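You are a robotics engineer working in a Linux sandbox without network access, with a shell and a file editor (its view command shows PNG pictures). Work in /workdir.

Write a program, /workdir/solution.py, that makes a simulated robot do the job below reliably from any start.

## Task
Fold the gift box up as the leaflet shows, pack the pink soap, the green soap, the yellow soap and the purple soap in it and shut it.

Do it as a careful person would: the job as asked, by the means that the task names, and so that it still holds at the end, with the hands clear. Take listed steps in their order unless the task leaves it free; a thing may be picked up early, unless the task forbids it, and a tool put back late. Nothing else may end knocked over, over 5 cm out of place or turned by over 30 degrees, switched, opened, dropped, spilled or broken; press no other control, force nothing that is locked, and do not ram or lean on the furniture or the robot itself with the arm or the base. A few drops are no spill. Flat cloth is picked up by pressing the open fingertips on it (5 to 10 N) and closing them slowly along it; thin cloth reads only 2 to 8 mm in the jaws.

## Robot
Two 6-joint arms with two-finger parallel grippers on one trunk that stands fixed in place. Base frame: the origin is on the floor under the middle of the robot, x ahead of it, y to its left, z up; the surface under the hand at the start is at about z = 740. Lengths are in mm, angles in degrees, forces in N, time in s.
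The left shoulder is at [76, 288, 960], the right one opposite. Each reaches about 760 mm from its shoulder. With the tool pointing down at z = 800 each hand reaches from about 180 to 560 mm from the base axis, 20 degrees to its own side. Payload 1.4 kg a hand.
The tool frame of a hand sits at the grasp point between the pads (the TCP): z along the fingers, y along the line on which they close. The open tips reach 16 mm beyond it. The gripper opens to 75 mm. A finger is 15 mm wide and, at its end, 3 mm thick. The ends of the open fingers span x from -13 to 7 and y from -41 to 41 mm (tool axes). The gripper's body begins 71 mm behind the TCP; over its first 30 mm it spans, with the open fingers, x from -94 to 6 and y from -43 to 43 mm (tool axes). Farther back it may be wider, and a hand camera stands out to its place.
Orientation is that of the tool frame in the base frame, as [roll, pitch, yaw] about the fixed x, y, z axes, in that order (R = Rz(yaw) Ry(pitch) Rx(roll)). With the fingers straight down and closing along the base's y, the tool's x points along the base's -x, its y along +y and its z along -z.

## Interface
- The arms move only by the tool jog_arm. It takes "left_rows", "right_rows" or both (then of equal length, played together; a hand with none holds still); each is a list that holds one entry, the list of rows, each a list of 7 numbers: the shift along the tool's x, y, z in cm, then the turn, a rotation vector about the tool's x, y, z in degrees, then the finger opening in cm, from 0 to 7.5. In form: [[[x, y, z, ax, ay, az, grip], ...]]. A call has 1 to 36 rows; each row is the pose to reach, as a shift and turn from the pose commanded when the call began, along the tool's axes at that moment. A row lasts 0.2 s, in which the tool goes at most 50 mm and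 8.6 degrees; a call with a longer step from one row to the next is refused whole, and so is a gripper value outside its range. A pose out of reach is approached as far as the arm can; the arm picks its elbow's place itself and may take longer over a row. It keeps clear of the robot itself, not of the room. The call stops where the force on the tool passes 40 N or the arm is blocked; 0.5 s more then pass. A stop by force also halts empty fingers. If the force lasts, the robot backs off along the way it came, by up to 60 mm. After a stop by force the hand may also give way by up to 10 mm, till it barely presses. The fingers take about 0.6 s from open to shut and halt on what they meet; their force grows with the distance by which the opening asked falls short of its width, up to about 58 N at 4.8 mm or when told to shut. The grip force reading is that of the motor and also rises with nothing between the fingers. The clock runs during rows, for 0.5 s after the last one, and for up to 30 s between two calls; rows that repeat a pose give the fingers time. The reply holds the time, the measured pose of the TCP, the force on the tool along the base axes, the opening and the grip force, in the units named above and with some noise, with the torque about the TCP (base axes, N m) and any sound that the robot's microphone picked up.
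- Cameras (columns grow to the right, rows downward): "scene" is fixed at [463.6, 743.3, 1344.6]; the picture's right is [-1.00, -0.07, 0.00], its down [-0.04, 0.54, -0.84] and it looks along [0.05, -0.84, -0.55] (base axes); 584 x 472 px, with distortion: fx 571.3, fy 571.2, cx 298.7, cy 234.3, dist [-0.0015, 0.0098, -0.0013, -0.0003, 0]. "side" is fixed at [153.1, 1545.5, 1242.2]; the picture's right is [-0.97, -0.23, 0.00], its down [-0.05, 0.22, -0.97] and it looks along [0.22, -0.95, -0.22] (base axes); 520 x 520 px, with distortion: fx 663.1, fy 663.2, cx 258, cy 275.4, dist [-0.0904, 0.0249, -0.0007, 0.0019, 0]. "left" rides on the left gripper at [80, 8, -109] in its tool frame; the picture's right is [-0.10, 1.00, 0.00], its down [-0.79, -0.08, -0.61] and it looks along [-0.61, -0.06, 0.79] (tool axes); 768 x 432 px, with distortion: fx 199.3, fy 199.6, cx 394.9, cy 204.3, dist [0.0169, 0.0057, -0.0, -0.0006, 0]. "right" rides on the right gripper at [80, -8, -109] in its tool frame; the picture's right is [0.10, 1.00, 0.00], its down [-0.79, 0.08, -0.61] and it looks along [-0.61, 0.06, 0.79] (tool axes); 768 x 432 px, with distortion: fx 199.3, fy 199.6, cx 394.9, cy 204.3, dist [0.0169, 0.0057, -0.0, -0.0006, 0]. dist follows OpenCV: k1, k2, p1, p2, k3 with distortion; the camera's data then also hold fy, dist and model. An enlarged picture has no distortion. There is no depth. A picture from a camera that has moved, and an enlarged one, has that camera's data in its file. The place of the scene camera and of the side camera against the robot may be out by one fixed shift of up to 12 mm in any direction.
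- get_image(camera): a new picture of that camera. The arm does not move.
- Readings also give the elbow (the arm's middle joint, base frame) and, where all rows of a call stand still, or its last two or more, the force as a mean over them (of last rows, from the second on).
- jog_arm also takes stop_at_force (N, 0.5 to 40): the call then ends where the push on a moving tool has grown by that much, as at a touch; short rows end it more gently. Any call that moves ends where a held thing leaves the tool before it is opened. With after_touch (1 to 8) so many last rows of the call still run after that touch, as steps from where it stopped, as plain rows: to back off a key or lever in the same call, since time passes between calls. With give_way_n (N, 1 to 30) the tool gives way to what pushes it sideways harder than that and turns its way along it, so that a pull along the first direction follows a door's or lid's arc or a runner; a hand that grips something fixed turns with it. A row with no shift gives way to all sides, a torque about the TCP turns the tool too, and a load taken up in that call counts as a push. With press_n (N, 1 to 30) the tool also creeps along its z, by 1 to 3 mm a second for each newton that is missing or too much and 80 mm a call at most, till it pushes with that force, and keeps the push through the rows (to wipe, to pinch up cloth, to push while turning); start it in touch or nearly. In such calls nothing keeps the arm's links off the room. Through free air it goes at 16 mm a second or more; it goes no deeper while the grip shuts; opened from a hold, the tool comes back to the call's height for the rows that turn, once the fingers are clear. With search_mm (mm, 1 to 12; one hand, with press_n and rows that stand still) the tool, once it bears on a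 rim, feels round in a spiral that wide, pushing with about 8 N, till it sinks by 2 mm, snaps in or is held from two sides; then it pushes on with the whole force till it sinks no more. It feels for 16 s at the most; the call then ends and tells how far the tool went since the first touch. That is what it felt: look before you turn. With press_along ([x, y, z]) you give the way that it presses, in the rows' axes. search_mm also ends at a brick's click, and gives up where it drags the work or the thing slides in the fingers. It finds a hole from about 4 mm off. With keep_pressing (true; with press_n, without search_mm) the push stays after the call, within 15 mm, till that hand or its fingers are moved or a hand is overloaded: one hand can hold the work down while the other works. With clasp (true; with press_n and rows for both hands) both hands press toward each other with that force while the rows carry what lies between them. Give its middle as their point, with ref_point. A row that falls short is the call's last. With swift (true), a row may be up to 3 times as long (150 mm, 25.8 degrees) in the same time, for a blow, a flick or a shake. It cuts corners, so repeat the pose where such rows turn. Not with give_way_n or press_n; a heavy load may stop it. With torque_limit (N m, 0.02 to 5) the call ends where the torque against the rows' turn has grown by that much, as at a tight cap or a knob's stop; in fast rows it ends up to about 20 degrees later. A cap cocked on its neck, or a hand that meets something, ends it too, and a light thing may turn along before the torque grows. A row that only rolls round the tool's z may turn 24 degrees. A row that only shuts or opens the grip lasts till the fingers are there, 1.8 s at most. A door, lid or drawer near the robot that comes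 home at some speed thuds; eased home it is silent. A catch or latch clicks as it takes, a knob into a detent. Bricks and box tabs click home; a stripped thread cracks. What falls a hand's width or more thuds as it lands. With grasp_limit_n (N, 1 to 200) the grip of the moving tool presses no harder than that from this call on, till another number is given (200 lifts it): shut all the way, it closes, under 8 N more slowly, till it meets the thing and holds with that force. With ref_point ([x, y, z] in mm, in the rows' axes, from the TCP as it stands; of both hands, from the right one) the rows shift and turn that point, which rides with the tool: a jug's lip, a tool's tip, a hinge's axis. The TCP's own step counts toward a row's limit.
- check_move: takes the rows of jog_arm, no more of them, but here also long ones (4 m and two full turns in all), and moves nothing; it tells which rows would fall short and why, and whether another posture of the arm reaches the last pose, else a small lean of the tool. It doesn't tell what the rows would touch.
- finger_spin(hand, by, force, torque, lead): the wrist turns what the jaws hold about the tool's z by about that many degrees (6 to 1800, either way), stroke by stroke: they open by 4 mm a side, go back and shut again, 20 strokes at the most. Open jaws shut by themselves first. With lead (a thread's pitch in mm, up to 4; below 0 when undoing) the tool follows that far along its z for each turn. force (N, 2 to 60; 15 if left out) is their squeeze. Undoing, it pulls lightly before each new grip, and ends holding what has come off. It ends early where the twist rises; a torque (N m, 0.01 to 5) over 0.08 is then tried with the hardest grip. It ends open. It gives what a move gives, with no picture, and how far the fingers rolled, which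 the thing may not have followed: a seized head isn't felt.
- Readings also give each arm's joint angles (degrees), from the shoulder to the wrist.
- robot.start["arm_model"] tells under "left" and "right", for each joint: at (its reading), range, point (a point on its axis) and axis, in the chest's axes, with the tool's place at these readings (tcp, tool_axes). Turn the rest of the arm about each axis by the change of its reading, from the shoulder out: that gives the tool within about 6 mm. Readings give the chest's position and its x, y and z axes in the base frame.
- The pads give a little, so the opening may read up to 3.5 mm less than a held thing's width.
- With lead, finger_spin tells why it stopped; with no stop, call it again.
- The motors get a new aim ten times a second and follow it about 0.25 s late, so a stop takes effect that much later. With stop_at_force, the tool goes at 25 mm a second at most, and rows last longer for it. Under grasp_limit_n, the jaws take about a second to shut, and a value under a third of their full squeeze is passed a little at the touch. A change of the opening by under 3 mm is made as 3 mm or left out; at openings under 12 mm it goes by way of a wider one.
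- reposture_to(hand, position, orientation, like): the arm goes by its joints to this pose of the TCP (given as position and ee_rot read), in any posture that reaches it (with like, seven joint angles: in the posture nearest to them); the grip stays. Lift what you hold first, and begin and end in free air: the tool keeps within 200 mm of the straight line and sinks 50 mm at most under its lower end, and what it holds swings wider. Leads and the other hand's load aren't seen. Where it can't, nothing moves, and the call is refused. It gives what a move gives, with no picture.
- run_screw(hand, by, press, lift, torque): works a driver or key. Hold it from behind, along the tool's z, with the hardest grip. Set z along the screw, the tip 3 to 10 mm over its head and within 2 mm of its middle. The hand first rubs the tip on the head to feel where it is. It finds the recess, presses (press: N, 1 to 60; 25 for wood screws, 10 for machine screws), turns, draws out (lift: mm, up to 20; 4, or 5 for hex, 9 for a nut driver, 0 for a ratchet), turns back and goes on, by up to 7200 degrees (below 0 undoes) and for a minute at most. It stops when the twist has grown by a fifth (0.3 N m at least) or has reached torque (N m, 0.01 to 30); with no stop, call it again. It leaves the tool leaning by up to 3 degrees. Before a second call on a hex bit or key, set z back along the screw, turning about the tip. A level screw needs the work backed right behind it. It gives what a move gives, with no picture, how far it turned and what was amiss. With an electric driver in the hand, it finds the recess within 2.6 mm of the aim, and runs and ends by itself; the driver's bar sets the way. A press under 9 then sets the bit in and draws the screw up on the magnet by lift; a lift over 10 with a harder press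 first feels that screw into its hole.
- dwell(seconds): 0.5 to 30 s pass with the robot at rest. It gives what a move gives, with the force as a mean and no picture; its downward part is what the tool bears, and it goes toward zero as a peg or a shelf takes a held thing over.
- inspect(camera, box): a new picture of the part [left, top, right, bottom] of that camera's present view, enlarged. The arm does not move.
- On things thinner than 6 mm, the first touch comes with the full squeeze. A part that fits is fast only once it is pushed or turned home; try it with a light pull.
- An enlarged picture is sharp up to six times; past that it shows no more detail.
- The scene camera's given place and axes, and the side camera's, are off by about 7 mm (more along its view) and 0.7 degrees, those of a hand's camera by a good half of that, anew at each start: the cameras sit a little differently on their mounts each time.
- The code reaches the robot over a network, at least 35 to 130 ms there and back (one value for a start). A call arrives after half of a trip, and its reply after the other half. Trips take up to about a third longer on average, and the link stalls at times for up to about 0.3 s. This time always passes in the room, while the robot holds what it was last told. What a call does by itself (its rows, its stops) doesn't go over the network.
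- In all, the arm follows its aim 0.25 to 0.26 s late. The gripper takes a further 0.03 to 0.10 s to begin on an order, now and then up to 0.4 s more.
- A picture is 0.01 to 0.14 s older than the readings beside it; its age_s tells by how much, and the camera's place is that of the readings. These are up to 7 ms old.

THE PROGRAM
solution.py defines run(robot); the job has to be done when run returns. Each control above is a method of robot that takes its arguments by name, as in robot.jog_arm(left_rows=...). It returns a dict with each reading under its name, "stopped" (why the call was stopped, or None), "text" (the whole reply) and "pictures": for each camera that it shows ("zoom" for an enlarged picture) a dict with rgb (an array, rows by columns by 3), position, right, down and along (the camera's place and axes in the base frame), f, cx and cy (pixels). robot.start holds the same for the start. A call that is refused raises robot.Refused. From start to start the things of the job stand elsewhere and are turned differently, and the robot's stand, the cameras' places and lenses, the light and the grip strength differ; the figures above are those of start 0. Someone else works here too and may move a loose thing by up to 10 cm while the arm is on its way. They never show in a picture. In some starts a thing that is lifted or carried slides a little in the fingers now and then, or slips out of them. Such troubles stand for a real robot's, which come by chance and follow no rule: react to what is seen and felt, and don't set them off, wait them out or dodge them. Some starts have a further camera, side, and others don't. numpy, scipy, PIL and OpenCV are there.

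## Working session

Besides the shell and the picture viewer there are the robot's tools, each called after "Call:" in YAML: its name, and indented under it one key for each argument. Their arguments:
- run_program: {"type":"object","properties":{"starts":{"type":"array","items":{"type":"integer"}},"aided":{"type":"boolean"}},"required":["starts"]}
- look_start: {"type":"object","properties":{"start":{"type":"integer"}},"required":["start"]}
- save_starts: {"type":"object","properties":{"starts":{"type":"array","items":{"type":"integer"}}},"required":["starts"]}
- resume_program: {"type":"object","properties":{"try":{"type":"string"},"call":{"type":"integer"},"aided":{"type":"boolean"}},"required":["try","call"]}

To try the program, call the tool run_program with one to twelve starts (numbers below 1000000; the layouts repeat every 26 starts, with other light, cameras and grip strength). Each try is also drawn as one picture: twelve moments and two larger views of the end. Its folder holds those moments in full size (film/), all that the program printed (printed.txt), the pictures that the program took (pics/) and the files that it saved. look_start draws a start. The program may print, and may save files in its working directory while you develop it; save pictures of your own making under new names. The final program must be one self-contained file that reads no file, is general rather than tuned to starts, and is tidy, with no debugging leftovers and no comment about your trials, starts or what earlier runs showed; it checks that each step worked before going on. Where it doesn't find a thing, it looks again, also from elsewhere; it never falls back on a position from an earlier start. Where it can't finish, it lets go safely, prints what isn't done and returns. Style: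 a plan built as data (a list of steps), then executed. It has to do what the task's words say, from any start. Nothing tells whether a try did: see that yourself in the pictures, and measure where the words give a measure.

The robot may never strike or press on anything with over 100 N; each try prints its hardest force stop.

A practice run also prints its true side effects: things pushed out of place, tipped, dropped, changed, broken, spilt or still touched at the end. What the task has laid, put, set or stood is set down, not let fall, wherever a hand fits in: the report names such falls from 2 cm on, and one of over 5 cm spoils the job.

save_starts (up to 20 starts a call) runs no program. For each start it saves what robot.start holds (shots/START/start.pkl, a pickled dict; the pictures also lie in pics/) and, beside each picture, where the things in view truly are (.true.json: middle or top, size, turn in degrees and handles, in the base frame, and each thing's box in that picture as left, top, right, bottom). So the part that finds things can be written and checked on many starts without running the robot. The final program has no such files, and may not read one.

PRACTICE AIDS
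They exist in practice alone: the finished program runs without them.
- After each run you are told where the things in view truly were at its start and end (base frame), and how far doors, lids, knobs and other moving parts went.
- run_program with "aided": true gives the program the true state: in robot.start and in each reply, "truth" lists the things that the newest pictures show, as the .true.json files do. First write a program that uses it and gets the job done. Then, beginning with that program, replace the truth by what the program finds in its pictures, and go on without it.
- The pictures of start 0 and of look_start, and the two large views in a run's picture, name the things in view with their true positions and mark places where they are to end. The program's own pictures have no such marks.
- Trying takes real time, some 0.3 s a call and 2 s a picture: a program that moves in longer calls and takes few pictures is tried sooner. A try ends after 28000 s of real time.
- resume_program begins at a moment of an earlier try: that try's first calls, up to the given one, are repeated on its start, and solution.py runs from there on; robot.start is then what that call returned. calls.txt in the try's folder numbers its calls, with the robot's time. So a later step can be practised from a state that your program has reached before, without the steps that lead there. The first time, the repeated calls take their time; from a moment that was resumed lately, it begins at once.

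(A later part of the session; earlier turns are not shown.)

```bash
cd /workdir; cat src/f_work.py src/g_planner.py
```

```text
# ---------------------------------------------------------------- looking and getting about

FLAT = dict.fromkeys(NAMES, 0.0)
ROUGH, CALIBRATED = (12, 3.0), (1.5, 0.2)  # the slack of a hand's camera
PARKING = [vec(out, *reach, lean, roll) for out in (-60, -40, -22)  # joint angles
           for reach in ((10, 92, 68), (-14, 118, 66)) for lean in (90, 115)
           for roll in range(-90, 91, 45)]


class Sighting:
    """Where a hand's camera was seen to be against the blank, and what the joints read."""

    def __init__(self, arm, view, pose, information):
        self.arm, self.joints = arm, arm.joints
        self.eye, self.axes, self.pose = view.eye, view.axes, pose
        spread = np.linalg.inv(information + np.eye(6) / 100) + np.diag([0.4] * 3 + [0.01] * 3)
        self.whiten = np.linalg.inv(np.linalg.cholesky(spread))

    def miss(self, pose):
        """By how many standard deviations the arm's model misses it if the blank lies so."""
        eye, axes = self.arm.true_camera(self.joints)
        (origin, turn), (seen_origin, seen_turn) = placement(pose), placement(self.pose)
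        back = seen_turn @ turn.T
        return self.whiten @ np.r_[seen_origin + back @ (eye - origin) - self.eye,
                                   rotation_vector(back @ axes @ self.axes.T)]


class Workplace(Body):
    """The robot, with what it knows of the box and the table."""

    def __init__(self, robot):
        super().__init__(robot)
        pictures = robot.start['pictures']
        self.lenses = {name: {**picture, 'rgb': picture['rgb'][..., :0]}
                       for name, picture in pictures.items()}
        self.scene, self.scene_slack = camera_pose(pictures['scene']), (7, 0.7)
        self.hand_slack = ROUGH
        self.box = self.table = None
        self.soaps = {}  # where the top of each soap was last seen
        self.packed = {}  # where in the box frame those lie that are packed
        self.borrowed = {}  # from where an arm has taken the soap that it holds
        self.parked = set()
        self.tries, self.setbacks = Counter(), Counter()

    def camera(self, arm=None, aim=None):
        """The scene camera, or an arm's camera as it stands or would stand at an aim."""
        if not arm:
            return Camera(self.lenses['scene'], *self.scene)
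        joints = arm.joints_at(aim)[0] if aim else arm.joints
        return Camera(self.lenses[arm.name], *arm.true_camera(joints))

    def view(self, arm=None, points=None):
        """A picture from an arm's or the scene camera, framing some points if it sees them."""
        camera = self.camera(arm)
        balls = np.vstack([each.balls(each.actual().but(gap=each.gap)) for each in self.arms])
        low, high = ZERO[:2], camera.size
        if points is not None:
            pixels = camera.pixels(points[camera.sees(points, balls)])
            if len(pixels) < 0.08 * len(points):
                return None
            margin = 15 + 0.12 * np.ptp(pixels, axis=0).max()
            low, high = np.maximum(pixels.min(0) - margin, 0), np.minimum(pixels.max(0) + margin, high)
        reply = self.robot.inspect(camera=arm.name if arm else 'scene',
                                   box=[int(edge) for edge in (*low, *high)])
        picture = reply['pictures']['zoom']
        if arm:
            view = View(picture, *arm.true_camera(arm.joints_behind(picture)), balls, self.hand_slack)
        else:
            view = View(picture, *self.scene, balls, self.scene_slack)
        dev.view(self, view, arm, picture, balls)  #D
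        return view

    def views(self, points=None):
        return [view for arm in (None, *self.arms) if (view := self.view(arm, points))]

    def clearance(self, arm, aim):
        """How far an arm at an aim stays from the other, its limits, the box and all around."""
        other, balls = self.other(arm), arm.balls(aim)
        gaps = [apart(balls, other.balls(other.aim)), 8 * (arm.spare(aim) + 2)]
        if self.table:
            gaps.append(self.table.clearance(balls[:, :3], balls[:, 3]).min())
            gaps.append(apart(balls, np.pad(self.box.points(), ((0, 0), (0, 1)))))
        return min(gaps)

    def travel(self, arm, goal):
        """Take a hand through free air to a goal, as clear of everything as its ends allow."""
        def clearance(way):
            halves = [start.toward(end, 0.5) for start, end in zip(way[:-2], way[1:-1])]
            return min(self.clearance(arm, aim) for aim in way[:-1] + halves)

        options = []
        for height in (60, 85, 120, 160, 210, 260):
            way = arm.arc(goal, height)
            options.append((clearance(way), way))
            if options[-1][0] > 20:
                break
        room, way = max(options, key=lambda option: option[0])
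        if room < min(0, self.clearance(arm, arm.aim), self.clearance(arm, goal)) - 6:
            raise Setback(f'the {arm.name} hand has no free way')
        self.parked.discard(arm.name)
        self.move({arm: way + [goal]}, step=40, turn=7.5)

    def park(self, *arms):
        """Put arms aside where they hide least from the scene camera and see most themselves."""
        points = self.box.points() if self.box else MAP[45:75:4, 90:150:4].reshape(-1, 3)

        def merit(arm, aim):
            balls = arm.balls(aim)
            return (2 * self.camera().sees(points, balls).mean()
                    + self.camera(arm, aim).sees(points, balls).mean()
                    + min(self.clearance(arm, aim), 40) / 10)

        def headroom(arm):
            other = self.other(arm)
            return apart(arm.balls(arm.aim.shifted(80 * UP)), other.balls(other.aim))

        for arm in sorted(arms, key=headroom, reverse=True):
            if arm.name not in self.parked:
                self.travel(arm, max(map(arm.aim_at, PARKING), key=lambda aim: merit(arm, aim)))
                self.parked.add(arm.name)

    def withdraw(self):
        """Let go of whatever the hands touch and put the arms aside, as far as that goes."""
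        for arm in self.arms:
            with suppress(Setback):
                self.put_back(arm)
            with suppress(Setback):
                if self.table and arm.name not in self.parked:
                    self.let_go(arm, min(75, arm.gap + 25))
        for arm in self.arms * 2:
            with suppress(Setback):
                self.park(arm)

    def viewpoints(self, arm, points, count, seed=0):
        """Unlike poses from which a hand's camera sees the points well, in a short round."""
        poses = []
        for values in np.random.default_rng(seed).uniform(
                [280, -250, 805, 0, 0, 0], [580, 450, 920, 360, 35, 360], (2000, 6)):
            aim = Aim(values[:3], leaning(*values[3:]), 75)
            if arm.spare(aim) > 8 and self.clearance(arm, aim) > 35:
                camera = self.camera(arm, aim)
                seen = camera.sees(points, arm.balls(aim)).mean()
                poses.append((seen - norm(camera.eye - points.mean(0)) / 700, arm.joints_at(aim)[0]))
        poses = [joints for _, joints in sorted(poses, key=lambda pose: -pose[0])[:6 * count]]
        chosen = [arm.joints]
        for _ in range(min(count, len(poses))):
            distances = norm((np.array(poses)[:, None] - chosen) * [2, 1.5, 1.5, 1.5, 1.5, 0.5])
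            chosen.append(poses.pop(distances.min(1).argmax()))
        here, aims = chosen.pop(0), []
        while chosen:
            here = chosen.pop(abs(np.array(chosen) - here).max(1).argmin())
            aims.append(arm.aim_at(here))
        return aims

    def look_from_elsewhere(self, points, seed):
        arm = min(self.arms, key=lambda arm: norm(arm.base - points.mean(0)))
        self.park(self.other(arm))
        for aim in self.viewpoints(arm, points, 1, seed):
            self.travel(arm, aim)

    def look(self, *loose, moving_on=True):
        """Bring the box's model up to date; loose lists the folds that it may now have.

        If the pictures leave doubt, the hands make room and look from other sides.
        """
        for attempt in range(5):
            views = self.views(self.box.points() if attempt < 2 else None)
            box, sure = tracked(self.box, views, loose)
            if not sure and attempt > 1:
                box, sure = tracked(searched(self.box.angles, views)[0], views, loose)
            dev.looked(self, box, sure, views, loose)  #D
            if sure or not moving_on:
                self.box = box
                return sure
            if attempt == 0:
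                self.park(*self.arms)
            else:
                self.look_from_elsewhere(self.box.points(), attempt)
        raise Stuck('the box cannot be made out')

    def spot_soaps(self, middle, reach):
        """Note the soaps that show round a place, as the nearest camera sees them."""
        found = {}
        for view in sorted(self.views(square(middle, reach, 10).reshape(-1, 3)),
                           key=lambda view: -norm(view.eye[:2] - middle[:2])):
            found.update(soaps_in(view, middle, reach))
        origin, axes = placement(self.box.pose)
        for colour, top in found.items():
            self.soaps[colour], self.packed[colour] = top, ((top - origin) @ axes)[:2]
            if (abs(self.packed[colour] - [0, 3]) > [57, 31]).any():
                del self.packed[colour]
        dev.spotted(self, found)  #D
        return found

    def find_soap(self, colour):
        """Look for a soap where it last was, then all over the table, then from elsewhere."""
        tiles = MAP[25:125:25, 25:175:25].reshape(-1, 3)
        tiles = tiles[self.table.footing(tiles) > -60]
        in_box = placement(self.box.pose)[0]
        last = self.soaps.get(colour, in_box)
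        for attempt, target in enumerate([last, in_box, *tiles[::2]]):
            places = [(last, 55), *((tile, 110) for tile in tiles[norm(tiles - last).argsort()])]
            if any(colour in self.spot_soaps(*place) for place in places):
                return
            self.look_from_elsewhere(square(target, 70, 10).reshape(-1, 3), attempt)
        raise Stuck(f'the {colour} soap is nowhere to be seen')

    def holds_soap(self, arm):
        return arm.name in self.borrowed and abs(arm.gap - 2 * SOAP_RADIUS) < 7

    def take_up(self, arm, aim):
        self.borrowed[arm.name] = aim
        arm.aim = aim
        self.move({arm: [aim] * 6}, grasp_limit_n=14)
        dev.soap('gripped', self, arm)  #D
        self.move({arm: [arm.lifted(aim, 65)]})
        if not self.holds_soap(arm):
            raise Setback('there is no soap between the fingers')

    def set_down(self, arm, aim):
        self.move({arm: [aim.shifted(UP * 12)]})
        self.move({arm: [aim] * 2}, step=5)
        dev.soap('lowered', self, arm)  #D
        del self.borrowed[arm.name]
        self.move({arm: [aim.but(gap=RELEASING)] * 2}, grasp_limit_n=200)
        self.move({arm: [arm.lifted(arm.aim, 85)]})

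    def put_back(self, arm):
        """Set a soap that is still in the hand down where it came from."""
        if self.holds_soap(arm):
            aim = self.borrowed[arm.name]
            arm.aim = arm.aim.but(point=arm.actual(TIP).point, at=TIP, gap=HOLDING)
            self.travel(arm, arm.lifted(aim, 60))
            self.set_down(arm, aim)
        self.borrowed.pop(arm.name, None)

    def survey(self):
        """Find the flat blank and chart the table around it."""
        views = self.views()
        box, _ = refined(searched(FLAT, views)[0], views, COARSE)
        due, shown = support(box, views)
        if shown.sum() < max(100, 0.5 * due.sum()):
            self.parked.clear()
            self.park(*self.arms)
            raise Setback('the blank is not in sight')
        self.box, self.table = box, Table(views, box)

    def sightings(self, arm, views):
        """Look at the blank from many sides; each view gives the camera's place against it."""
        found = []
        for aim in self.viewpoints(arm, self.box.points(), 12):
            try:
                self.travel(arm, aim)
            except Setback:
                continue
            view = self.view(arm)
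            box, information = refined(slid(self.box, [view], 24), [view], COARSE)
            due, shown = support(box, [view])
            if shown.sum() > max(80, 0.65 * due.sum()):
                found.append(Sighting(arm, view, box.pose, information))
                views.append(view)
        self.park(arm)
        if len(found) < 6:
            raise Setback(f'the {arm.name} camera saw the blank too seldom')
        return found

    def calibrate(self):
        """Find the errors of both arms and of the scene camera from pictures of the blank."""
        def misses(values):
            for arm, errors in zip(self.arms, values[3:].reshape(2, 4, 6)):
                arm.offset, arm.sag, arm.mount, arm.foot = USUAL_ERRORS + ERROR_SPREAD * errors
            pose = self.box.pose + values[:3]
            return np.r_[values[3:], np.ravel([sighting.miss(pose) for sighting in found])]

        self.survey()
        self.park(*self.arms)
        views = []
        found = self.sightings(self.arms[0], views) + self.sightings(self.arms[1], views)
        values = least_squares(misses, np.zeros(51), loss='soft_l1', f_scale=2).x
        good = norm(misses(values)[48:].reshape(-1, 6)) < 6
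        dev.log('calibrated', self.box.pose + values[:3] - dev.truth_pose(), len(found), np.sort(norm(misses(values)[48:].reshape(-1, 6)))[[len(found) // 2, -3, -2, -1]], 'worst', abs(values[3:]).max(), abs(values[3:]).argmax())  #D
        found = list(itertools.compress(found, good))
        values = least_squares(misses, values).x
        misses(values)
        for arm in self.arms:
            arm.aim = arm.actual()
        if np.count_nonzero(~good) > 2:
            raise Setback('the blank has moved meanwhile')
        self.box, self.hand_slack = Box(self.box.pose + values[:3], FLAT), CALIBRATED
        for view, sighting in zip(itertools.compress(views, good), found):
            view.eye, view.axes = sighting.arm.true_camera(sighting.joints)
        self.calibrate_scene()
        self.table = Table([*itertools.compress(views, good), *self.views()], self.box)

    def get_ready(self):
        for _ in range(3):
            with suppress(Setback):
                return self.calibrate()
        raise Stuck('the blank cannot be made out')

    def calibrate_scene(self):
        view = self.view(None, self.box.points())
        if view:
            refined(self.box, [view], COARSE, pose_slack=0.01)
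            due, shown = support(self.box, [view])
            dev.log('scene', view.eye - self.scene[0], due.sum(), shown.sum())  #D
            if shown.sum() > max(150, 0.6 * due.sum()):
                self.scene, self.scene_slack = (view.eye, view.axes), (1.0, 0.05)


# ---------------------------------------------------------------- choosing how and where

DOABLE, FAIR, GOOD = 3.0, 4.5, 8.0  # the rating that will do, and those the box is moved for
GRID = np.stack(np.mgrid[260:661:20, -140:421:20, -180:180:10], -1).astype(float)
NEW_GRIP = 300.0  # taking hold of the box counts as much as sliding it this far


@dataclass(frozen=True, eq=False)
class Way:
    """How a hand could do its part of a step.

    aims are its most telling poses in the box frame, the first of them in free air.
    From detail the step makes all the others. Unless an arm is named, either may do it.
    """
    cost: float
    aims: list
    detail: tuple
    arm: Arm = None


class Hand:
    """An arm that does its part of a step, with aims given in the box frame."""

    def __init__(self, work, arm, way):
        self.work, self.arm, self.way = work, arm, way
        self.frame = placement(work.box.pose)

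    def placed(self, aims):
        return [aim.placed(*self.frame) for aim in aims]

    def follow(self, *aims, **options):
        self.work.move({self.arm: self.placed(aims)}, **options)

    def follow_with(self, other, others_aims, *aims, **options):
        ways = {self.arm: self.placed(aims), other.arm: other.placed(others_aims)}
        self.work.move(ways, **options)

    def reaches(self, aim):
        return self.arm.spare(aim.placed(*self.frame)) > -2

    def tie(self, aim, turn=False):
        """Move the frame so that the hand is at this aim just where it has got to."""
        actual = self.arm.actual(aim.at)
        axes = actual.axes @ aim.axes.T if turn else self.frame[1]
        self.frame = actual.point - axes @ aim.point, axes
        self.arm.aim = actual if turn else actual.but(axes=self.arm.aim.axes)

    def press(self, aim):
        """Land gently on something and then take up the aim's force."""
        light = aim.but(force=aim.force * 3 / norm(aim.force), torque=ZERO)
        self.follow(aim.unloaded().shifted(-2 * light.force), aim.unloaded(), light, light, aim, step=15)

    def grasp(self, aim):
        """Take a wall of the box between the fingers."""
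        self.follow(aim.but(gap=self.arm.aim.gap))
        self.follow(*[aim] * 4, grasp_limit_n=45)

    def let_go(self, gap=30.0):
        self.work.let_go(self.arm, gap)


def rating(work, arm, way, poses):
    """How well a way suits an arm with the box at each of some poses."""
    values = np.full(len(poses), COMFORT)
    for aim in way.aims[::-1]:
        alive = np.flatnonzero(values > 0)
        if alive.size:
            origin, axes = placement(poses[alive])
            balls = placed_balls(aim)
            middles = origin[:, None] + balls[:, :3] @ np.swapaxes(axes, 1, 2)
            margins = [values[alive], arm.spare(aim.placed(origin, axes)),
                       work.table.clearance(middles, balls[:, 3]).min(1) / 2]
            if aim.force[2] < 0:
                margins.append(work.table.footing(middles[:, :2]).min(1) + 8)
            values[alive] = np.min(margins, axis=0)
    return values


def clear_ways(box, ways):
    """The ways on which the hand's body comes up to the box without touching it."""
    points = np.pad(Box(ZERO, box.angles).points() - UP * TABLE, ((0, 0), (0, 1)))
    return [way for way in ways
            if all(apart(placed_balls(aim)[6:], points) > 0 for aim in way.aims[:2])]


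def castings(work, step):
    """Each choice of arms for a step, as a list of (arm, the ways of its part)."""
    for parts in step.options(work):
        parts = [clear_ways(work.box, ways) for ways in parts]
        for arms in itertools.permutations(work.arms, len(parts)):
            own = [[way for way in ways if way.arm in (None, arm)] for arm, ways in zip(arms, parts)]
            if all(own):
                yield list(zip(arms, own))


def best_ways(work, step, pose, least):
    """The best list of (arm, way) for a step with the box at a pose, or None."""
    best, best_value = None, -np.inf
    for casting in castings(work, step):
        ranked = []
        for arm, ways in casting:
            rated = [(value - way.cost, arm, way) for way in ways
                     if (value := rating(work, arm, way, pose[None])[0]) >= least]
            ranked.append([(value, (arm, way), np.vstack([
                arm.balls(aim.placed(*placement(pose))) for aim in way.aims]))
                for value, arm, way in sorted(rated, key=lambda entry: -entry[0])[:16]])
        for entries in itertools.product(*ranked):
            values, choice, balls = zip(*entries)
            if sum(values) + 10 <= best_value:
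                continue
            room = min(apart(*balls) / 2, 20) if len(balls) == 2 else 20
            if room >= least and sum(values) + room / 2 > best_value:
                best, best_value = choice, sum(values) + room / 2
    return best


def suitability(work, step, poses, least):
    """At which poses of the box each hand of a step has a way that is rated so well."""
    suited = np.zeros(len(poses), bool)
    for casting in castings(work, step):
        alive = ~suited
        if len(casting) == 2:
            alive &= casting[0][0].side * cos_sin(poses[:, 2])[0] > 0.2
        for arm, ways in casting:
            wanting = alive.copy()
            for way in sorted(ways, key=lambda way: way.cost)[:40]:
                wanting[wanting] = rating(work, arm, way, poses[wanting]) < least
            alive &= ~wanting
        suited |= alive
    return suited


def tolls(work, poses, start):
    """What it costs to slide the box through each pose; infinite where it must not be."""
    points = Box(ZERO, work.box.angles).points()[::4] - UP * TABLE
    origins, axes = placement(poses)
    points = origins[:, None] + points @ np.swapaxes(axes, 1, 2)
    room = work.table.clearance(points).min(1)
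    footing = np.minimum(work.table.footing(origins), work.table.footing(points.mean(1)) + 10)
    overhang = (work.table.footing(points) < 0).mean(1)
    allowed = (room >= min(10, room[start])) & (footing >= min(45, footing[start]))
    return np.where(allowed, 1 + np.maximum(30 - room, 0) / 6 + 4 * overhang, np.inf)


def slides(toll, turning):
    """All slides between neighbouring poses of the grid: from, to and at what cost."""
    index = np.arange(toll.size).reshape(GRID.shape[:3])
    padded = np.pad(index, ((1, 1), (1, 1), (0, 0)), mode='edge')
    edges = []
    for step in itertools.product((-1, 0, 1), (-1, 0, 1), (-1, 0, 1) if turning else (0,)):
        target = np.roll(padded, step, (0, 1, 2))[1:-1, 1:-1].ravel()
        cost = (toll + toll[target]) / 2 * (norm(vec(20, 20, 22) * step) + 1)
        edges.append(np.c_[index.ravel(), target, cost][np.isfinite(cost)])
    return np.unique(np.vstack(edges), axis=0).T


def first_leg(work, steps, later, mover, least):
    """Find the best place for one of some steps and for later ones, and the first hold on the way.

    Gives the arm, its way and the poses through which it is to slide the box, or None.
    """
    poses = GRID.reshape(-1, 3)
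    start = norm(poses - vec(*work.box.pose[:2], wrapped(work.box.pose[2]))).argmin()
    poses = poses + work.box.pose - poses[start]
    toll = tolls(work, poses, start)
    allowed = np.flatnonzero(np.isfinite(toll))
    sources, targets, costs = slides(toll, mover.turning)
    holds = [(arm, way) for (arm, ways), in castings(work, mover) for way in ways]
    edges = []
    for layer, (arm, way) in enumerate(holds, 1):
        rated = np.zeros(len(poses))
        rated[allowed] = rating(work, arm, way, poses[allowed])
        held = np.flatnonzero((rated > least) | (rated > DOABLE) & (norm(poses - poses[start]) < 40))
        inside = np.isin(sources, held) & np.isin(targets, held)
        shift = layer * len(poses)
        price = NEW_GRIP / 2 + 8 * (way.cost + COMFORT - rated[held])
        edges += [np.c_[sources + shift, targets + shift, costs][inside], np.c_[held, held + shift, price]]
    sources, targets, costs = np.vstack(edges).T
    size = (len(holds) + 1) * len(poses)
    graph = sparse.csr_matrix((costs, (sources.astype(int), targets.astype(int))), (size, size))
    costs, before = dijkstra(graph, False, start, True)
    goals = np.flatnonzero(np.isfinite(costs[:len(poses)]) & (costs[:len(poses)] > 0))
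    count = np.zeros(len(poses))
    count[goals] = sum(suitability(work, step, poses[goals], least).astype(int) for step in steps)
    goals = np.flatnonzero(count)
    count[goals] += sum(0.7 * suitability(work, step, poses[goals], least) for step in later)
    around = ndimage.uniform_filter(count.reshape(GRID.shape[:3]), 3, mode=('nearest', 'nearest', 'wrap'))
    values = costs[goals] + 100 * toll[goals] - NEW_GRIP * around.ravel()[goals]
    refused = []
    for goal in goals[values.argsort()]:
        if len(refused) > 25 or any(norm(poses[goal] - pose) < 35 for pose in refused):
            continue
        if any(best_ways(work, step, poses[goal], least) for step in steps):
            path = [goal]
            while path[0] != start:
                path.insert(0, before[path[0]])
            leg = np.array(list(itertools.takewhile(lambda node: node >= len(poses), path[1:])))
            dev.log('  route to', poses[goal], 'holds', sum(node < len(poses) for node in path) - 1, 'suits', count[goal], 'of', len(goals), 'refused', len(refused))  #D
            return *holds[leg[0] // len(poses) - 1], poses[leg % len(poses)]
        refused.append(poses[goal])
    return None
```

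```bash
cd /workdir; cat src/i_packing.py src/z_plan.py src/e_soaps.py src/e_table.py; cat build.py dev/tail.py
```

```text
# ---------------------------------------------------------------- the packing

SPOTS = np.mgrid[-44:45:2, -19:26:2].reshape(2, -1).T.astype(float)  # clear of the wings and the flap

# Points on the outside of two fingers that release a soap, from their end.
FINGERS = np.array([(x, side * (RELEASING / 2 + np.interp(back, [0, 30, 75], [2.5, 8, 25])), -back)
                    for back in range(0, 64, 3) for side in (-1, 1)
                    for x in np.linspace(-6 - 0.85 * back, 6, 4)])


@dataclass(frozen=True)
class Pack(Step):
    """Fetch a soap and set it down in the box, on the free spot nearest to its slot."""
    colour: str
    slot: tuple
    in_turn = True

    def __str__(self):
        return f'pack the {self.colour} soap'

    def done(self, work):
        return self.colour in work.packed

    def prepare(self, work):
        if self.colour not in work.soaps:
            work.find_soap(self.colour)

    def arm(self, work):
        return min(work.arms, key=lambda arm: norm(arm.base - work.soaps[self.colour]))

    def taking(self, work):
        """The best aim at which open fingers stand round the soap, or None."""
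        arm, top = self.arm(work), work.soaps[self.colour]
        things = [(*(other - UP * SOAP_HEIGHT / 2), SOAP_RADIUS)
                  for colour, other in work.soaps.items() if colour != self.colour]
        things = np.vstack([np.pad(work.box.points(), ((0, 0), (0, 1))), *things])
        best, best_value = None, -np.inf
        for closing, tilt in itertools.product(range(0, 360, 10), range(-42, 1, 3)):
            aim = Aim(top - UP * (SOAP_HEIGHT - 7), leaning(0, 0, closing, tilt), TAKING)
            spare = min(arm.spare(aim), arm.spare(above(aim, 30)))
            if spare > 0:
                balls = arm.balls(aim)
                high = balls[balls[:, 2] - balls[:, 3] > TABLE + 60]
                room = min(apart(balls, things) + 6, work.table.clearance(high[:, :3], high[:, 3]).min())
                value = min(spare, room, GOOD) - 0.2 * abs(tilt + 20) + 0.1 * (spare + min(room, 20))
                if room > 0 and value > best_value:
                    best, best_value = aim, value
        return best

    @staticmethod
    def fits(aim, neighbours):
        """Whether the fingers keep clear of the box's walls and of the soaps in it."""
        points = FINGERS @ aim.axes.T + aim.point
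        inside, low = points[points[:, 2] < RIM + 3], points[points[:, 2] < CARD + SOAP_HEIGHT + 2]
        return ((abs(inside[:, :2] - [0, 2]) < [83, 50]).all()
                and all(norm(low[:, :2] - place).min() > SOAP_RADIUS + 3 for place in neighbours))

    def options(self, work):
        spots, taking = SPOTS, self.taking(work)
        for place in work.packed.values():
            spots = spots[norm(spots - place) > 2 * SOAP_RADIUS + 6]
        if not taking or not len(spots):
            return []
        spot, ways = spots[norm(spots - self.slot).argmin()], []
        for closing, tilt in itertools.product(range(0, 360, 15), (28, 20, 12, 4)):
            aim = Aim(vec(*spot, CARD + 5), leaning(0, 0, closing, -tilt), HOLDING)
            askew = abs(tilt - np.degrees(np.arccos(-taking.axes[2, 2])))
            if askew < 24 and self.fits(aim, work.packed.values()):
                ways.append(Way(0.15 * askew, [above(aim, 62), aim.but(gap=RELEASING)], (aim,), self.arm(work)))
        return [(ways,)]

    def fetch(self, work, hand):
        def approach():
            aim = self.taking(work)
            if not aim:
                raise Setback(f'the {self.colour} soap is out of reach')
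            return aim, arm.lifted(aim, 75)

        arm = hand.arm
        work.find_soap(self.colour)
        for _ in range(4):
            expected = work.soaps[self.colour]
            aim, over = approach()
            work.travel(arm, over)
            work.find_soap(self.colour)
            if norm(work.soaps[self.colour] - expected) < 12 and self.arm(work) is arm:
                aim = aim.shifted(work.soaps[self.colour] - expected)
                work.move({arm: [above(aim, 24)]})
                work.settle(arm)
                work.move({arm: [aim]})
                dev.soap('round', work, arm, self.colour)  #D
                return work.take_up(arm, aim.but(gap=HOLDING))
        raise Setback(f'the {self.colour} soap does not stay where it is')

    def act(self, work, hand):
        aim, = hand.placed(hand.way.detail)
        work.set_down(hand.arm, aim)
        dev.soap('set', work, hand.arm, self.colour)  #D
        work.soaps[self.colour] = vec(*aim.point[:2], SOAP_TOP)

    def check(self, work):
        work.look()
        work.find_soap(self.colour)


# ---------------------------------------------------------------- the plan

# The stages come in this order; the steps within one stage may come in any.
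PLAN = [
    [Pinch(name, along=0, length=48.2, squeeze=13.5, over=142, rest=74)
     for name in ('left side', 'right side')],
    [Ear(name) for name in ('left front ear', 'right front ear', 'left back ear', 'right back ear')],
    [FrontWall()],
    [Roll(), Lock()],
    [Pinch(name, along=180, length=40.3, squeeze=12, over=162, rest=86)
     for name in ('left wing', 'right wing')],
    [Pinch('flap', along=0, length=40.3, squeeze=16.5, over=100, rest=45)],
    [BackWall()],
    [Pack('pink', (-40, -17)), Pack('green', (-16, 23)), Pack('yellow', (16, -17)), Pack('purple', (40, 23))],
    [Shut()],
]
MOST_SETBACKS = 6


def attempt(work, step, choice):
    """Bring the hands up to the box, make sure that it still lies so, and do the step."""
    planned = work.box
    hands = [Hand(work, arm, way) for arm, way in choice]
    work.park(*(work.arms if len(hands) == 2 else [work.other(hands[0].arm)]))
    step.fetch(work, *hands)
    for hand in hands:
        dev.log('  way', hand.arm.name, [d for d in hand.way.detail if np.isscalar(d)], 'cost', float(hand.way.cost), 'rating', rating(work, hand.arm, hand.way, work.box.pose[None]))  #D
        work.travel(hand.arm, *hand.placed(hand.way.aims[:1]))
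    if not work.look(moving_on=False) or work.box.distance(planned) > 20:
        raise Setback('the box is not where it was')
    hands = [Hand(work, arm, way) for arm, way in choice]
    for hand in hands:
        hand.follow(hand.way.aims[0])
        work.settle(hand.arm)
    step.act(work, *hands)
    work.tries[step] += 1
    if len(hands) == 2:
        work.park(*work.arms)
    step.check(work)


def next_move(work, steps, later):
    """One of the steps and how to do it, or else a slide toward a place where one can be done."""
    if steps[0].in_turn:
        steps, later = steps[:1], steps[1:] + later
    for step in steps:
        step.prepare(work)
        least = DOABLE + 2 * min(work.setbacks[step], 2)
        if choice := best_ways(work, step, work.box.pose, least):
            return step, choice
    for step in later:
        step.prepare(work)
    turning = max(work.box.angles['left side'], work.box.angles['right side']) > 55
    for least in (GOOD, FAIR, DOABLE + 0.3):
        if leg := first_leg(work, steps, later, Slide(turning), least):
            arm, way, poses = leg
            return Slide(turning, poses), [(arm, way)]
    for step in steps:
        if choice := best_ways(work, step, work.box.pose, 0.5):
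            return step, choice
    raise Setback('there is no good place for the box')


def complete(work, stage, next_stage=()):
    """Work at a stage until the pictures show all its steps done."""
    for _ in range(15 * len(stage)):
        steps = [step for step in stage if not step.done(work)]
        if not steps:
            return
        step = steps[0]
        if work.tries[step] >= step.most_tries or work.setbacks[step] >= MOST_SETBACKS:
            break
        try:
            step, choice = next_move(work, steps, list(next_stage))
            dev.step(work, step)  #D
            attempt(work, step, choice)
        except Setback as setback:
            dev.log('SETBACK', setback)  #D
            work.setbacks[step if step in stage else steps[0]] += 1
            work.withdraw()
            step.check(work)
    raise Stuck(f'it did not work to {step}')


def run(robot):
    dev.take(robot.start.get('truth'))  #D
    work, left = Workplace(robot), list(PLAN)
    try:
        work.get_ready()
        while left:
            dev.mark(work, len(PLAN) - len(left))  #D
            complete(work, *left[:2])
            left.pop(0)
    except (Stuck, Setback, robot.Refused) as trouble:
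        dev.log('STUCK', trouble)  #D
        print(f'Stopped: {trouble}. Not done: ' + ', '.join(str(step) for stage in left for step in stage))
    work.withdraw()


# ---------------------------------------------------------------- seeing the soaps

SOAP_RADIUS, SOAP_HEIGHT = 19.0, 20.0
SOAP_TOP = TABLE + SOAP_HEIGHT + 3.5  # lying on the tray or in the box
HOLDING, RELEASING, TAKING = 25.0, 48.0, 58.0  # finger openings for a soap
HUES = {'pink': 352, 'green': 153, 'yellow': 44, 'purple': 273}


def square(middle, reach, step):
    """A level grid of points round a place, at the height of the soaps' tops."""
    x, y = np.mgrid[-reach:reach + 1:step, -reach:reach + 1:step]
    return np.dstack([x + middle[0], y + middle[1], np.full(x.shape, SOAP_TOP)])


def ring_mean(image, radius, width, waves=0):
    """The mean of an image on a ring round each point, weighted by so many waves along it."""
    x, y = np.mgrid[-22:23, -22:23]
    ring = np.exp(-((np.hypot(x, y) - radius) / width) ** 2 / 2)
    return signal.fftconvolve(image, ring / ring.sum() * np.exp(-1j * waves * np.arctan2(y, x)), 'same')


def soaps_in(view, middle, reach):
    """The soaps that a view shows round a place, known by their round tops and their flowers."""
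    points = square(middle, reach, 1)
    rgb = sample(view.rgb, view.pixels(points))
    shades = np.log(rgb + 25)
    white = shades.min(2)
    spread = ring_mean(white ** 2, 9.5, 1.5) - ring_mean(white, 9.5, 1.5) ** 2
    flower = 2 * abs(ring_mean(white, 9.5, 1.5, 5)) ** 2 / (spread.real + 0.002)
    along_x, along_y = np.gradient(shades, axis=(0, 1))
    slopes = ((along_x + 1j * along_y) ** 2).sum(2)
    score = flower + ring_mean(slopes / (abs(slopes) + 0.001), SOAP_RADIUS - 0.5, 0.8, 2).real
    peaks = np.argwhere((score > 0.75) & (score == ndimage.maximum_filter(score, 41)))
    found = {}
    for peak in sorted(map(tuple, peaks), key=score.__getitem__):
        rim = abs(norm(points - points[peak]) - 16) < 1
        hue, saturation, _ = cv2.cvtColor(np.median(rgb[rim], 0)[None, None], cv2.COLOR_RGB2HSV)[0, 0]
        colour = min(HUES, key=lambda name: abs(wrapped(HUES[name] - hue)))
        dev.peak(points[peak], score[peak], flower[peak], hue, saturation)  #D
        if saturation > 0.2 and abs(wrapped(HUES[colour] - hue)) < 28:
            found[colour] = points[peak]
    return found


# ---------------------------------------------------------------- the table

CELL = 6.0
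MAP_CORNER = vec(100, -560, TABLE)
MAP = MAP_CORNER + CELL * np.dstack([*np.mgrid[:150, :220], np.zeros((150, 220))])


def cell_of(points):
    """Indices of the map's cells, and of their layers if heights are given."""
    count = points.shape[-1]
    index = np.rint((points - MAP_CORNER[:count]) / CELL).astype(int)
    return tuple(np.moveaxis(np.clip(index, 0, [149, 219, 69][:count]), -1, 0))


class Table:
    """Where the mat is bare, where it ends and how high other things on it may stand."""

    def __init__(self, views, box):
        seen, green, bright = np.zeros((3, *MAP.shape[:2]))
        for view in views:
            pixels = view.pixels(MAP)
            shown = view.covers(MAP) & (sample(view.clear, pixels) > 0.99)
            shown &= view.eye[2] - TABLE > 0.35 * norm(MAP - view.eye)
            red, middle, blue = np.moveaxis(sample(view.rgb, pixels), 2, 0)
            mat = shown & (middle > 1.2 * red + 2) & (middle > blue)
            if mat.any():
                seen += shown
                green += mat
                bright += shown & (red > 1.15 * np.median(middle[mat]))
        under = np.zeros(seen.shape, bool)
        under[cell_of(box.points()[:, :2])] = True
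        under = ndimage.binary_dilation(under, iterations=3)
        bare = ndimage.binary_opening(green > 0.3 * seen)
        patches, _ = ndimage.label(bare | under)
        bare &= patches == np.median(patches[under])
        top = np.zeros(seen.shape, np.uint8)
        cv2.fillConvexPoly(top, cv2.convexHull(cv2.findNonZero(bare.astype(np.uint8))), 1)
        self.inland = CELL * (ndimage.distance_transform_edt(top)
                              - ndimage.distance_transform_edt(1 - top)) + 12
        before = (np.cumsum(top, axis=0) < 3) & top.any(0) & (MAP[..., 0] > TRUNK - 12)
        taken = ndimage.binary_opening(~(bare | under | before), border_value=1)
        tall = ndimage.binary_closing(taken & (bright > 0.4 * seen), iterations=2)
        self.height = taken * (24 + 2 * CELL * ndimage.distance_transform_edt(tall))
        self.room = CELL * ndimage.distance_transform_edt(
            CELL * np.arange(70) >= self.height[..., None]).astype(np.float32)

    def footing(self, points):
        """How far some points lie within the table's edge."""
        return self.inland[cell_of(points[..., :2])]

    def clearance(self, points, radius=0):
        """How far some balls stay from everything on the table but the box."""
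        return self.room[cell_of(points)] - radius
#!/usr/bin/env python3
"""build.py final | build.py [-x dev/exp.py] [run mark]"""
import sys,glob,re,pickle,zlib,base64
a=sys.argv[1:];src=''.join(open(f).read() for f in sorted(glob.glob('/workdir/src/*.py')))
if a==['final']:
    out=''.join(l for l in src.splitlines(True) if not l.rstrip().endswith('#D'))
else:
    exp=''
    if a[:1]==['-x']: exp=open(a[1]).read();a=a[2:]
    res='RES=None\n'
    if a:
        raws=[]
        for run,mark in zip(a[::2],a[1::2]):
            d=(glob.glob('/workdir/runs/'+run) or glob.glob('/workdir/runs/'+run+'*'))[0];raw=open(f'{d}/mark_{mark}.pkl','rb').read();clock=pickle.loads(zlib.decompress(raw))['clock']
            raws.append(base64.b85encode(raw));print(d,[l.strip() for l in open(d+'/calls.txt') if abs(float(l.split()[1])-clock)<.25])
        res='RES=%r\n'%raws
    out=open('/workdir/dev/head.py').read()+res+src+open('/workdir/dev/tail.py').read()+exp
open('/workdir/solution.py','w').write(out)


def freeze(x):
    if type(x).__name__ in('Arm','Aim','Box','Table','Workplace','Soap'): return ('OBJ',type(x).__name__,{k:freeze(v) for k,v in x.__dict__.items() if k not in('robot','room','tries','setbacks')})
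    if type(x) in(list,): return [freeze(v) for v in x]
    if type(x) is dict: return {k:freeze(v) for k,v in x.items()}
    return x
def thaw(x):
    if type(x) is tuple and len(x)==3 and isinstance(x[0],str) and x[0]=='OBJ':
        o=object.__new__(globals()[x[1]]);o.__dict__.update({k:thaw(v) for k,v in x[2].items()})
        if x[1]=='Table': o.room=CELL*ndimage.distance_transform_edt(CELL*np.arange(70)>=o.height[...,None]).astype(np.float32)
        if x[1]=='Workplace': o.tries,o.setbacks=Counter(),Counter()
        return o
    if type(x) is list: return [thaw(v) for v in x]
    if type(x) is dict: return {k:thaw(v) for k,v in x.items()}
    return x
def marker(work,name):
    work.wait(.5);dev.log('MARK',name,dev.angles(work.box.angles))
    open(f'mark_{name}.pkl','wb').write(zlib.compress(pickle.dumps(dict(clock=dev.clock,work=freeze(work),stage=name,P=dev.P,A=dev.A))))
if RES:
    _run=run;_mark=marker;FULL=PLAN
    def marker(work,name):
        if name>RES['stage']: g=work.__dict__.pop('get_ready',None);_mark(work,name)
    def run(robot):
        global RES,PLAN
        RES=min((pickle.loads(zlib.decompress(base64.b85decode(r))) for r in RES),key=lambda r:norm(r['work'][2]['arms'][0][2]['reading'][0]-robot.start['left_position'])+norm(r['work'][2]['arms'][1][2]['reading'][0]-robot.start['right_position'])+abs(r['clock']-robot.start['clock']))
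        PLAN=[[]]*RES['stage']+PLAN[RES['stage']:];dev.P,dev.A=RES['P'],RES['A']
        def init(self,robot): self.__dict__.update(thaw(RES['work']).__dict__);self.robot=robot;self.get_ready=lambda:None
        Workplace.__init__=init;_run(robot)
```

```bash
cd /workdir; cat dev/head.py; cat tmp/h.py tmp/rl.py lg; ls runs/065_start39 | head -30; grep -n "def back_up" -A32 dev/*.py | head -60
```

```text
import pickle, time as _time, zlib, base64, builtins, numpy as np
SH={'front wall':'front','wall top':'top','inner wall':'inner','back wall':'back','right side':'s+','left side':'s-','right front ear':'fe+','left front ear':'fe-','right back ear':'be+','left back ear':'be-','right wing':'w+','left wing':'w-','lid':'lid','flap':'flap'}
class Dev:
    def __init__(s): s.f=open('log.txt','w');s.truth=[];s.n=0;s.clock=0;s.t0=_time.time();s.A={};s.P=None;s.tilt=0;s.fit=None;s.fresh=set();s.cheat=False
    def log(s,*a):
        with np.printoptions(suppress=True,precision=1,linewidth=250):
            s.f.write('%4.0f '%s.clock+' '.join('%.1f'%x if isinstance(x,float) else str(x) for x in a)+'\n');s.f.flush()
    def truth_pose(s): return np.zeros(3) if s.P is None else s.P
    def take(s,truth):
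        TN={'lid flap':'flap','right lid wing':'right wing','left lid wing':'left wing'}
        for t in truth or []:
            if 'now' in t and t['name'].startswith('gift'): n=TN.get(t['name'][9:],t['name'][9:]);s.A[n]=t['now'];s.fresh.add(n)
            if t['name']=='gift box': s.P=np.array([*t['centre'][:2],t['yaw']]);s.tilt=t['tilt'];s.fresh.add('P')
        if truth: s.truth=truth
    def reply(s,body,r):
        s.clock=r['clock'];s.fresh=set();s.take(r.get('truth'))
        for ln in r['text'].split('\n'):
            if not ln.startswith(('clock','left_','right_','stops so far','chest','left joints','right joints','truth')): s.log('    TEXT',ln)
        with open('hist.pkl','ab') as f: pickle.dump(dict(r={k:v for k,v in r.items() if k!='pictures'},arms=[dict(command=a.command,joints=a.joints,heading=a.heading,aim=dict(a.aim.__dict__),actual=dict(a.actual().__dict__)) for a in body.arms]),f)
    def view(s,job,view,arm,pic,balls):
        import cv2
        s.n+=1;view.number=s.n
        pickle.dump(dict(name=arm.name if arm else 'scene',pic={**pic,'rgb':cv2.imencode('.jpg',pic['rgb'],[cv2.IMWRITE_JPEG_QUALITY,98,cv2.IMWRITE_JPEG_SAMPLING_FACTOR,0x111111])[1]},eye=view.eye,axes=view.axes,balls=balls,slack=view.slack[[0,3]],clock=s.clock),open('v%03d.pkl'%s.n,'wb'))
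    def angles(s,A,only=None): return ' '.join('%s=%.0f'%(SH[n],a) for n,a in A.items() if n in SH and (n in only if only is not None else abs(a)>1.5))
    def looked(s,job,box,sure,views,loose):
        err='';loose=[n for f in loose for n in f[0]]
        if s.P is not None:
            s.take(job.robot.dwell(seconds=.5).get('truth'));s.clock+=0
            d=box.pose-s.P;d[2]=(d[2]+180)%360-180
            err='err %s '%d.round(1)+' '.join('%s:%.0f'%(SH[n],s.A[n]) for n in SH if n in s.fresh and abs(s.A[n]-box.angles[n])>3.5)
        s.log('  look' if sure else '  UNSURE',[getattr(v,'number',0) for v in views],s.fit,box.pose,s.angles(box.angles,loose),err)
        with open('looks.pkl','ab') as f: pickle.dump(dict(n=[getattr(v,'number',0) for v in views],before=(job.box.pose,job.box.angles),after=(box.pose,box.angles),loose=loose,sure=sure,P=s.P,A={n:a for n,a in s.A.items() if n in s.fresh},clock=s.clock),f)
    def note(s,tag,hand,only=()):
        a=hand.arm;o,B=hand.frame;x=a.actual();f=lambda v:'[%.0f %.0f %.0f]'%tuple(B.T@v)
        s.log('    '+tag,a.name[0],'lag',f(a.aim.point-x.point),'F',f(a.push),'g %.1f'%a.gap,'tip',f(x.tcp+x.axes@TIP-o),'z',f(x.axes[:,2]*57.3),s.angles({n:v for n,v in s.A.items() if n in s.fresh},only),'tilt %s'%s.tilt if s.tilt else '')
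    def tab(s,tag,h):
        A=s.A
        if 'inner wall' in A:
            R,o=panel_frame(A,'inner wall');tag+=' %.1f %.1f %.1f tab %.1f %.1f'%(A['front wall'],A['wall top'],A['inner wall'],*(o+R@vec(0,-166.5,0))[1:])
        s.note(tag,h,())
    def peak(s,*a): pass
    def true_soaps(s): return np.array([t['centre']+[t['tilt']] for t in s.truth if t['name']=='soap']).reshape(-1,4)
    def spotted(s,job,found):
        if found: s.log('    spotted',*['%s %s'%(c[:2],job.packed[c].round() if c in job.packed else p[:2].round()) for c,p in found.items()])
    def soap(s,tag,job,arm,colour=None):
        x=arm.actual(TIP);T=s.true_soaps();o=''
        if len(T) and s.P is not None:
            T=T-np.r_[s.P[:2]-job.box.pose[:2],0,0];t=T[norm(T[:,:2]-x.point[:2]).argmin()];o='soap-tip %s z %.0f tilt %.0f'%((t[:2]-x.point[:2]).round(),t[2],t[3])
        s.log('    '+tag,'lag',arm.aim.point-x.point,'z %.1f'%x.point[2],'F',arm.push.round(),'g %.1f'%arm.gap,'tilt %.0f'%np.degrees(np.arccos(-x.axes[2,2])),o)
    def save(s,n,x): pickle.dump(x,open(n+'.pkl','wb'))
    def mark(s,job,name): marker(job,name)
    def step(s,job,step): s.log('==',step if type(step).__name__!='Slide' else 'slide to %s'%step.poses[-1].round(),job.box.pose,'real %.0f'%(_time.time()-s.t0))
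ROLLED=('front wall','wall top','inner wall','left side','right side','left front ear','right front ear');LIDDED=('back wall','lid','flap','left wing','right wing')
dev=Dev()
"""h.py run start t0 t1 hand names"""
exec(open('/workdir/tmp/pre2.py').read())
SH={'front wall':'front','wall top':'top','inner wall':'inner','back wall':'back','right side':'s+','left side':'s-','right front ear':'fe+','left front ear':'fe-','right back ear':'be+','left back ear':'be-','right wing':'w+','left wing':'w-','lid':'lid','flap':'flap'}
d=glob.glob(f'/workdir/runs/{sys.argv[1]}_start{sys.argv[2]}')[0];t0,t1=map(float,sys.argv[3:5]);P=None
cal=[l for l in open(d+'/log.txt') if ' err [' in l and float(l.split()[0])<t0+1];off=np.array(cal[-1].split('err [')[1].split(']')[0].split(),float) if cal else ZERO
for h in hist(d):
    r=h['r']
    if not r.get('truth'): continue
    b=truebox(r['truth']);P=b.pose if b.pose is not None else P
    if t0<=r['clock']<=t1:
        o,B=placement(P+off);s='%.1f'%r['clock'];f=lambda v:'[%.0f %.0f %.0f]'%tuple(B.T@v)
        for c in sys.argv[5]:
            a=h['arms'][c=='r'];n=('left','right')[c=='r'];x=a['actual'];tip=x['point']+x['axes']@(TIP-x['at'])
            s+=f" {c} tip{f(tip-o)} z{f(x['axes'][:,2]*57)} lag{f(a['aim']['point']-x['point'])} F{f(-np.array(r[n+'_ft_force']))} g{r[n+'_finger_gap']:.0f}"
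        tl=[t['tilt'] for t in r['truth'] if t['name']=='gift box']
        print(s,'|',' '.join('%s=%.0f'%(SH[n],a) for n,a in b.angles.items() if SH[n] in sys.argv[6:]),P,tl[0] if tl and tl[0] else '','CLICK' if 'click' in r['text'] else '')
"""rl.py run start t0 t1 : roll state in detail"""
exec(open('/workdir/tmp/pre2.py').read())
d=glob.glob(f'/workdir/runs/{sys.argv[1]}_start{sys.argv[2]}')[0];t0,t1=map(float,sys.argv[3:5]);P=None
cal=[l for l in open(d+'/log.txt') if ' err [' in l and float(l.split()[0])<t0+1] or [l for l in open(d+'/log.txt') if ' err [' in l][:1];off=np.array(cal[-1].split('err [')[1].split(']')[0].split(),float) if cal else ZERO
for h in hist(d):
    r=h['r']
    if not r.get('truth'): continue
    b=truebox(r['truth']);P=b.pose if b.pose is not None else P
    if t0<=r['clock']<=t1 and 'inner wall' in b.angles:
        A=b.angles;R,o=panel_frame(A,'inner wall');tab=o+R@vec(0,-166.5,0);O,B=placement(P+off);s=''
        for c in sys.argv[5]:
            a=h['arms'][c=='r'];n=('left','right')[c=='r'];x=a['actual'];tip=x['point']+x['axes']@(TIP-x['at']);f=lambda v:'[%.0f %.0f %.0f]'%tuple(B.T@v)
            s+=f" {c} tip{f(tip-O)} z{f(x['axes'][:,2]*57)} F{f(-np.array(r[n+'_ft_force']))} g{r[n+'_finger_gap']:.1f} f{r[n+'_finger_force']:.0f}"
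        print('%.1f'%r['clock'],'%.1f %.1f %.1f'%(A['front wall'],A['wall top'],A['inner wall']),'tab y %.1f z %.1f'%tuple(tab[1:]),s,'CLICK' if 'click' in r['text'] else '')
#!/bin/bash
# lg RUN START FROM [N]
sed -n "/$3/,\$p" /workdir/runs/$1_start$2/log.txt | grep -v "stops so far\|settled" | sed 's/np.float64//g; s/array(\[\], dtype=float64)//; s/array//; s/look \[\([0-9]*\), [0-9, ]*\]/look \1/; s/  */ /g' | cut -c1-${W:-190} | head -${4:-30}
calls.txt
film
film.png
hist.pkl
log.txt
looks.pkl
mark_0.pkl
mark_1.pkl
mark_2.pkl
mark_3.pkl
mark_4.pkl
mark_5.pkl
mark_6.pkl
pics
printed.txt
solution.py
v001.pkl
v002.pkl
v003.pkl
v004.pkl
v005.pkl
v006.pkl
v007.pkl
v008.pkl
v009.pkl
v010.pkl
v011.pkl
v012.pkl
v013.pkl
v014.pkl
dev/two.py:115:def back_up(b,h,o):
dev/two.py-116-    only=['back','lid','flap','bear+','bear-']
dev/two.py-117-    _,b.flip[o],t=max((min(20,*[fit(o,w) for w in b.W(o,[wall_grip(t,0,k) for k in(0,50)],f)])-.2*abs(t),f,t) for f in(1,-1) for t in range(-30,31,10));print('wall',_,b.flip[o],t)
dev/two.py-118-    b.travel(o,wall_grip(t,35,50));b.run(o,[wall_grip(t,35)]);b.run(o,[wall_grip(t,0)]*4,grasp_limit_n=45);G=wall_grip(t,0);oth=balls(o,b.aim[o]);b.st('took',o,only)
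dev/two.py-119-    def ways(t,f):
dev/two.py-120-        Rr=lambda l:tilted(90,l,90+f*90)@rv([0,t,0])
dev/two.py-121-        def T(bk,ld,s,l,F): A=dict(back=bk,lid=ld);return touch(A,'lid',(0,109.6+s),Rr(l)).but(F=F*fold(A)['lid'][0][:,2])
dev/two.py-122-        w=T(10,5,95,40,0);low=[w.but(p=[0,250,10]),w.but(p=[0,206,10]),w.but(p=[0,203,16],F=[0,-1,1])]
dev/two.py-123-        return low,[T(*v) for v in((14,9,92,40,1.5),(24,12,88,40,1.5),(36,14,80,40,2),(50,15,62,40,2),(64,15,42,40,2.5),(76,15,32,40,3),(86,16,28,40,3.5))]
dev/two.py-124-    m=max((score(b,h,sum(ways(t,f),[]),oth)-.2*abs(t),t,f) for t in range(-30,31,10) for f in(0,2));print('back',m);low,up=ways(*m[1:]);b.flip[h]=1
dev/two.py-125-    Q=rv([14,0,0]);c=np.array([0,-63,0.]);b.run(o,[G.moved(c-Q@c+UP*3,Q)]);b.st('tipped',o,only);b.snap((0,100,40),170)
dev/two.py-126-    b.travel(h,low[0].but(p=low[0].p+UP*70));b.run(h,low[:2]);b.send({o:b.W(o,[G,G.but(F=-UP*10)]),h:b.W(h,low[2:])},step=8);b.st('down',h,only)
dev/two.py-127-    b.run(h,up[:3],step=8);b.st('half',h,only);b.snap((0,100,40),170);b.run(h,up[3:],step=8);b.wait(3);b.st('up',h,only);b.snap((0,60,60),170)
dev/two.py-128-    b.run(h,[up[-2].but(F=ZERO),up[-3].but(F=ZERO),up[-3].but(F=ZERO,p=up[-3].p+[0,90,0])],step=10);let_go(b,o);b.look();b.st('off',h,only);b.snap((0,60,60),170)
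dev/two.py-129-def carry(b,o,goal):
dev/two.py-130-    c,B=np.r_[goal[:2],740],rot([0,0,goal[2]])
dev/two.py-131-    _,b.flip[o],t=max((min(20,*[fit(o,w) for w in b.W(o,[wall_grip(t,0,k) for k in(0,50)],f)+[wall_grip(t,0,k).moved(c,B,f) for k in(0,50)]])-.2*abs(t),f,t) for f in(1,-1) for t in range(-30,31,10));print('carry',_,b.flip[o],t)
dev/two.py-132-    b.travel(o,wall_grip(t,35,50));b.run(o,[wall_grip(t,35)]);b.run(o,[wall_grip(t,0)]*4,grasp_limit_n=45)
dev/two.py-133-    b.send({o:[wall_grip(t,0).moved(c,B,b.flip[o])]});let_go(b,o);b.look();b.st('moved',o)
dev/two.py-134-
dev/two.py-135-def shut(b,h,o):
dev/two.py-136-    only=['back','lid','flap','wing+','wing-']
dev/two.py-137-    m=max((score(b,o,[Wp([0,-58.5,52],tilted(-90,40,90+f*90)@rv([0,t,0]),0)])-.2*abs(t),t,f) for t in range(-30,31,10) for f in(0,2));print('holder',m);b.flip[o]=1
dev/two.py-138-    H=Wp([0,-59.5,52],tilted(-90,40,90+m[2]*90)@rv([0,m[1],0]),0);b.travel(o,H.but(p=H.p+UP*25));b.run(o,[H,H.but(F=[0,2,-12])]);b.st('hold',o,only);oth=balls(o,b.aim[o])
dev/two.py-139-    def ways(t,f):
dev/two.py-140-        Rr=lambda l:tilted(90,l,90+f*90)@rv([0,t,0])
dev/two.py-141-        def T(bk,ld,s,l,F,off=0): A=dict(back=bk,lid=ld);return touch(A,'lid',(0,109.6+s),Rr(l),off).but(F=F*fold(A)['lid'][0][:,2])
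dev/two.py-142-        return [T(45,8,75,45,0,15)]+[T(*v) for v in((55,15,75,45,1),(70,26,75,40,1.5),(84,40,75,35,2),(89,54,75,30,2.5),(90,64,75,25,3),(90,72,75,20,3),(90,80,78,20,3),(90,90,80,20,4))]
dev/two.py-143-    m=max((score(b,h,ways(t,f),oth)-.2*abs(t),t,f) for t in range(-30,31,10) for f in(0,2));print('shut',m);ws=ways(*m[1:]);b.flip[h]=1
dev/two.py-144-    def note(t): b.snap((0,0,55),120);b.r.get_image(camera='scene');b.wait(.5);b.st(t,h,only)
dev/two.py-145-    b.send({h:b.W(h,[ws[0].but(p=ws[0].p+[0,50,0]),ws[0]])});b.run(h,ws[1:5],step=8);note('54');b.mark('half')
dev/two.py-146-    for w in ws[5:]: b.run(h,[w],step=4);note('on')
dev/two.py-147-    unhold(b,o);w=ws[-1];b.run(h,[w.but(p=w.p+[0,-22,0]),w.but(p=w.p+[0,-22,0],F=-UP*15)]);b.wait(3);note('pressed');unhold(b,h);b.wait(5);note('off')
```

```bash
cd /workdir; for s in 39 43 42 27; do echo == $s; W=210 ./lg 065 $s 'back wall|  up |SETBACK|STUCK|MARK 6|MARK 7' 400 | awk '/MARK 6/{f=1} f' | head -14; done
```

```text
== 39
== 43
== 42
== 27
```

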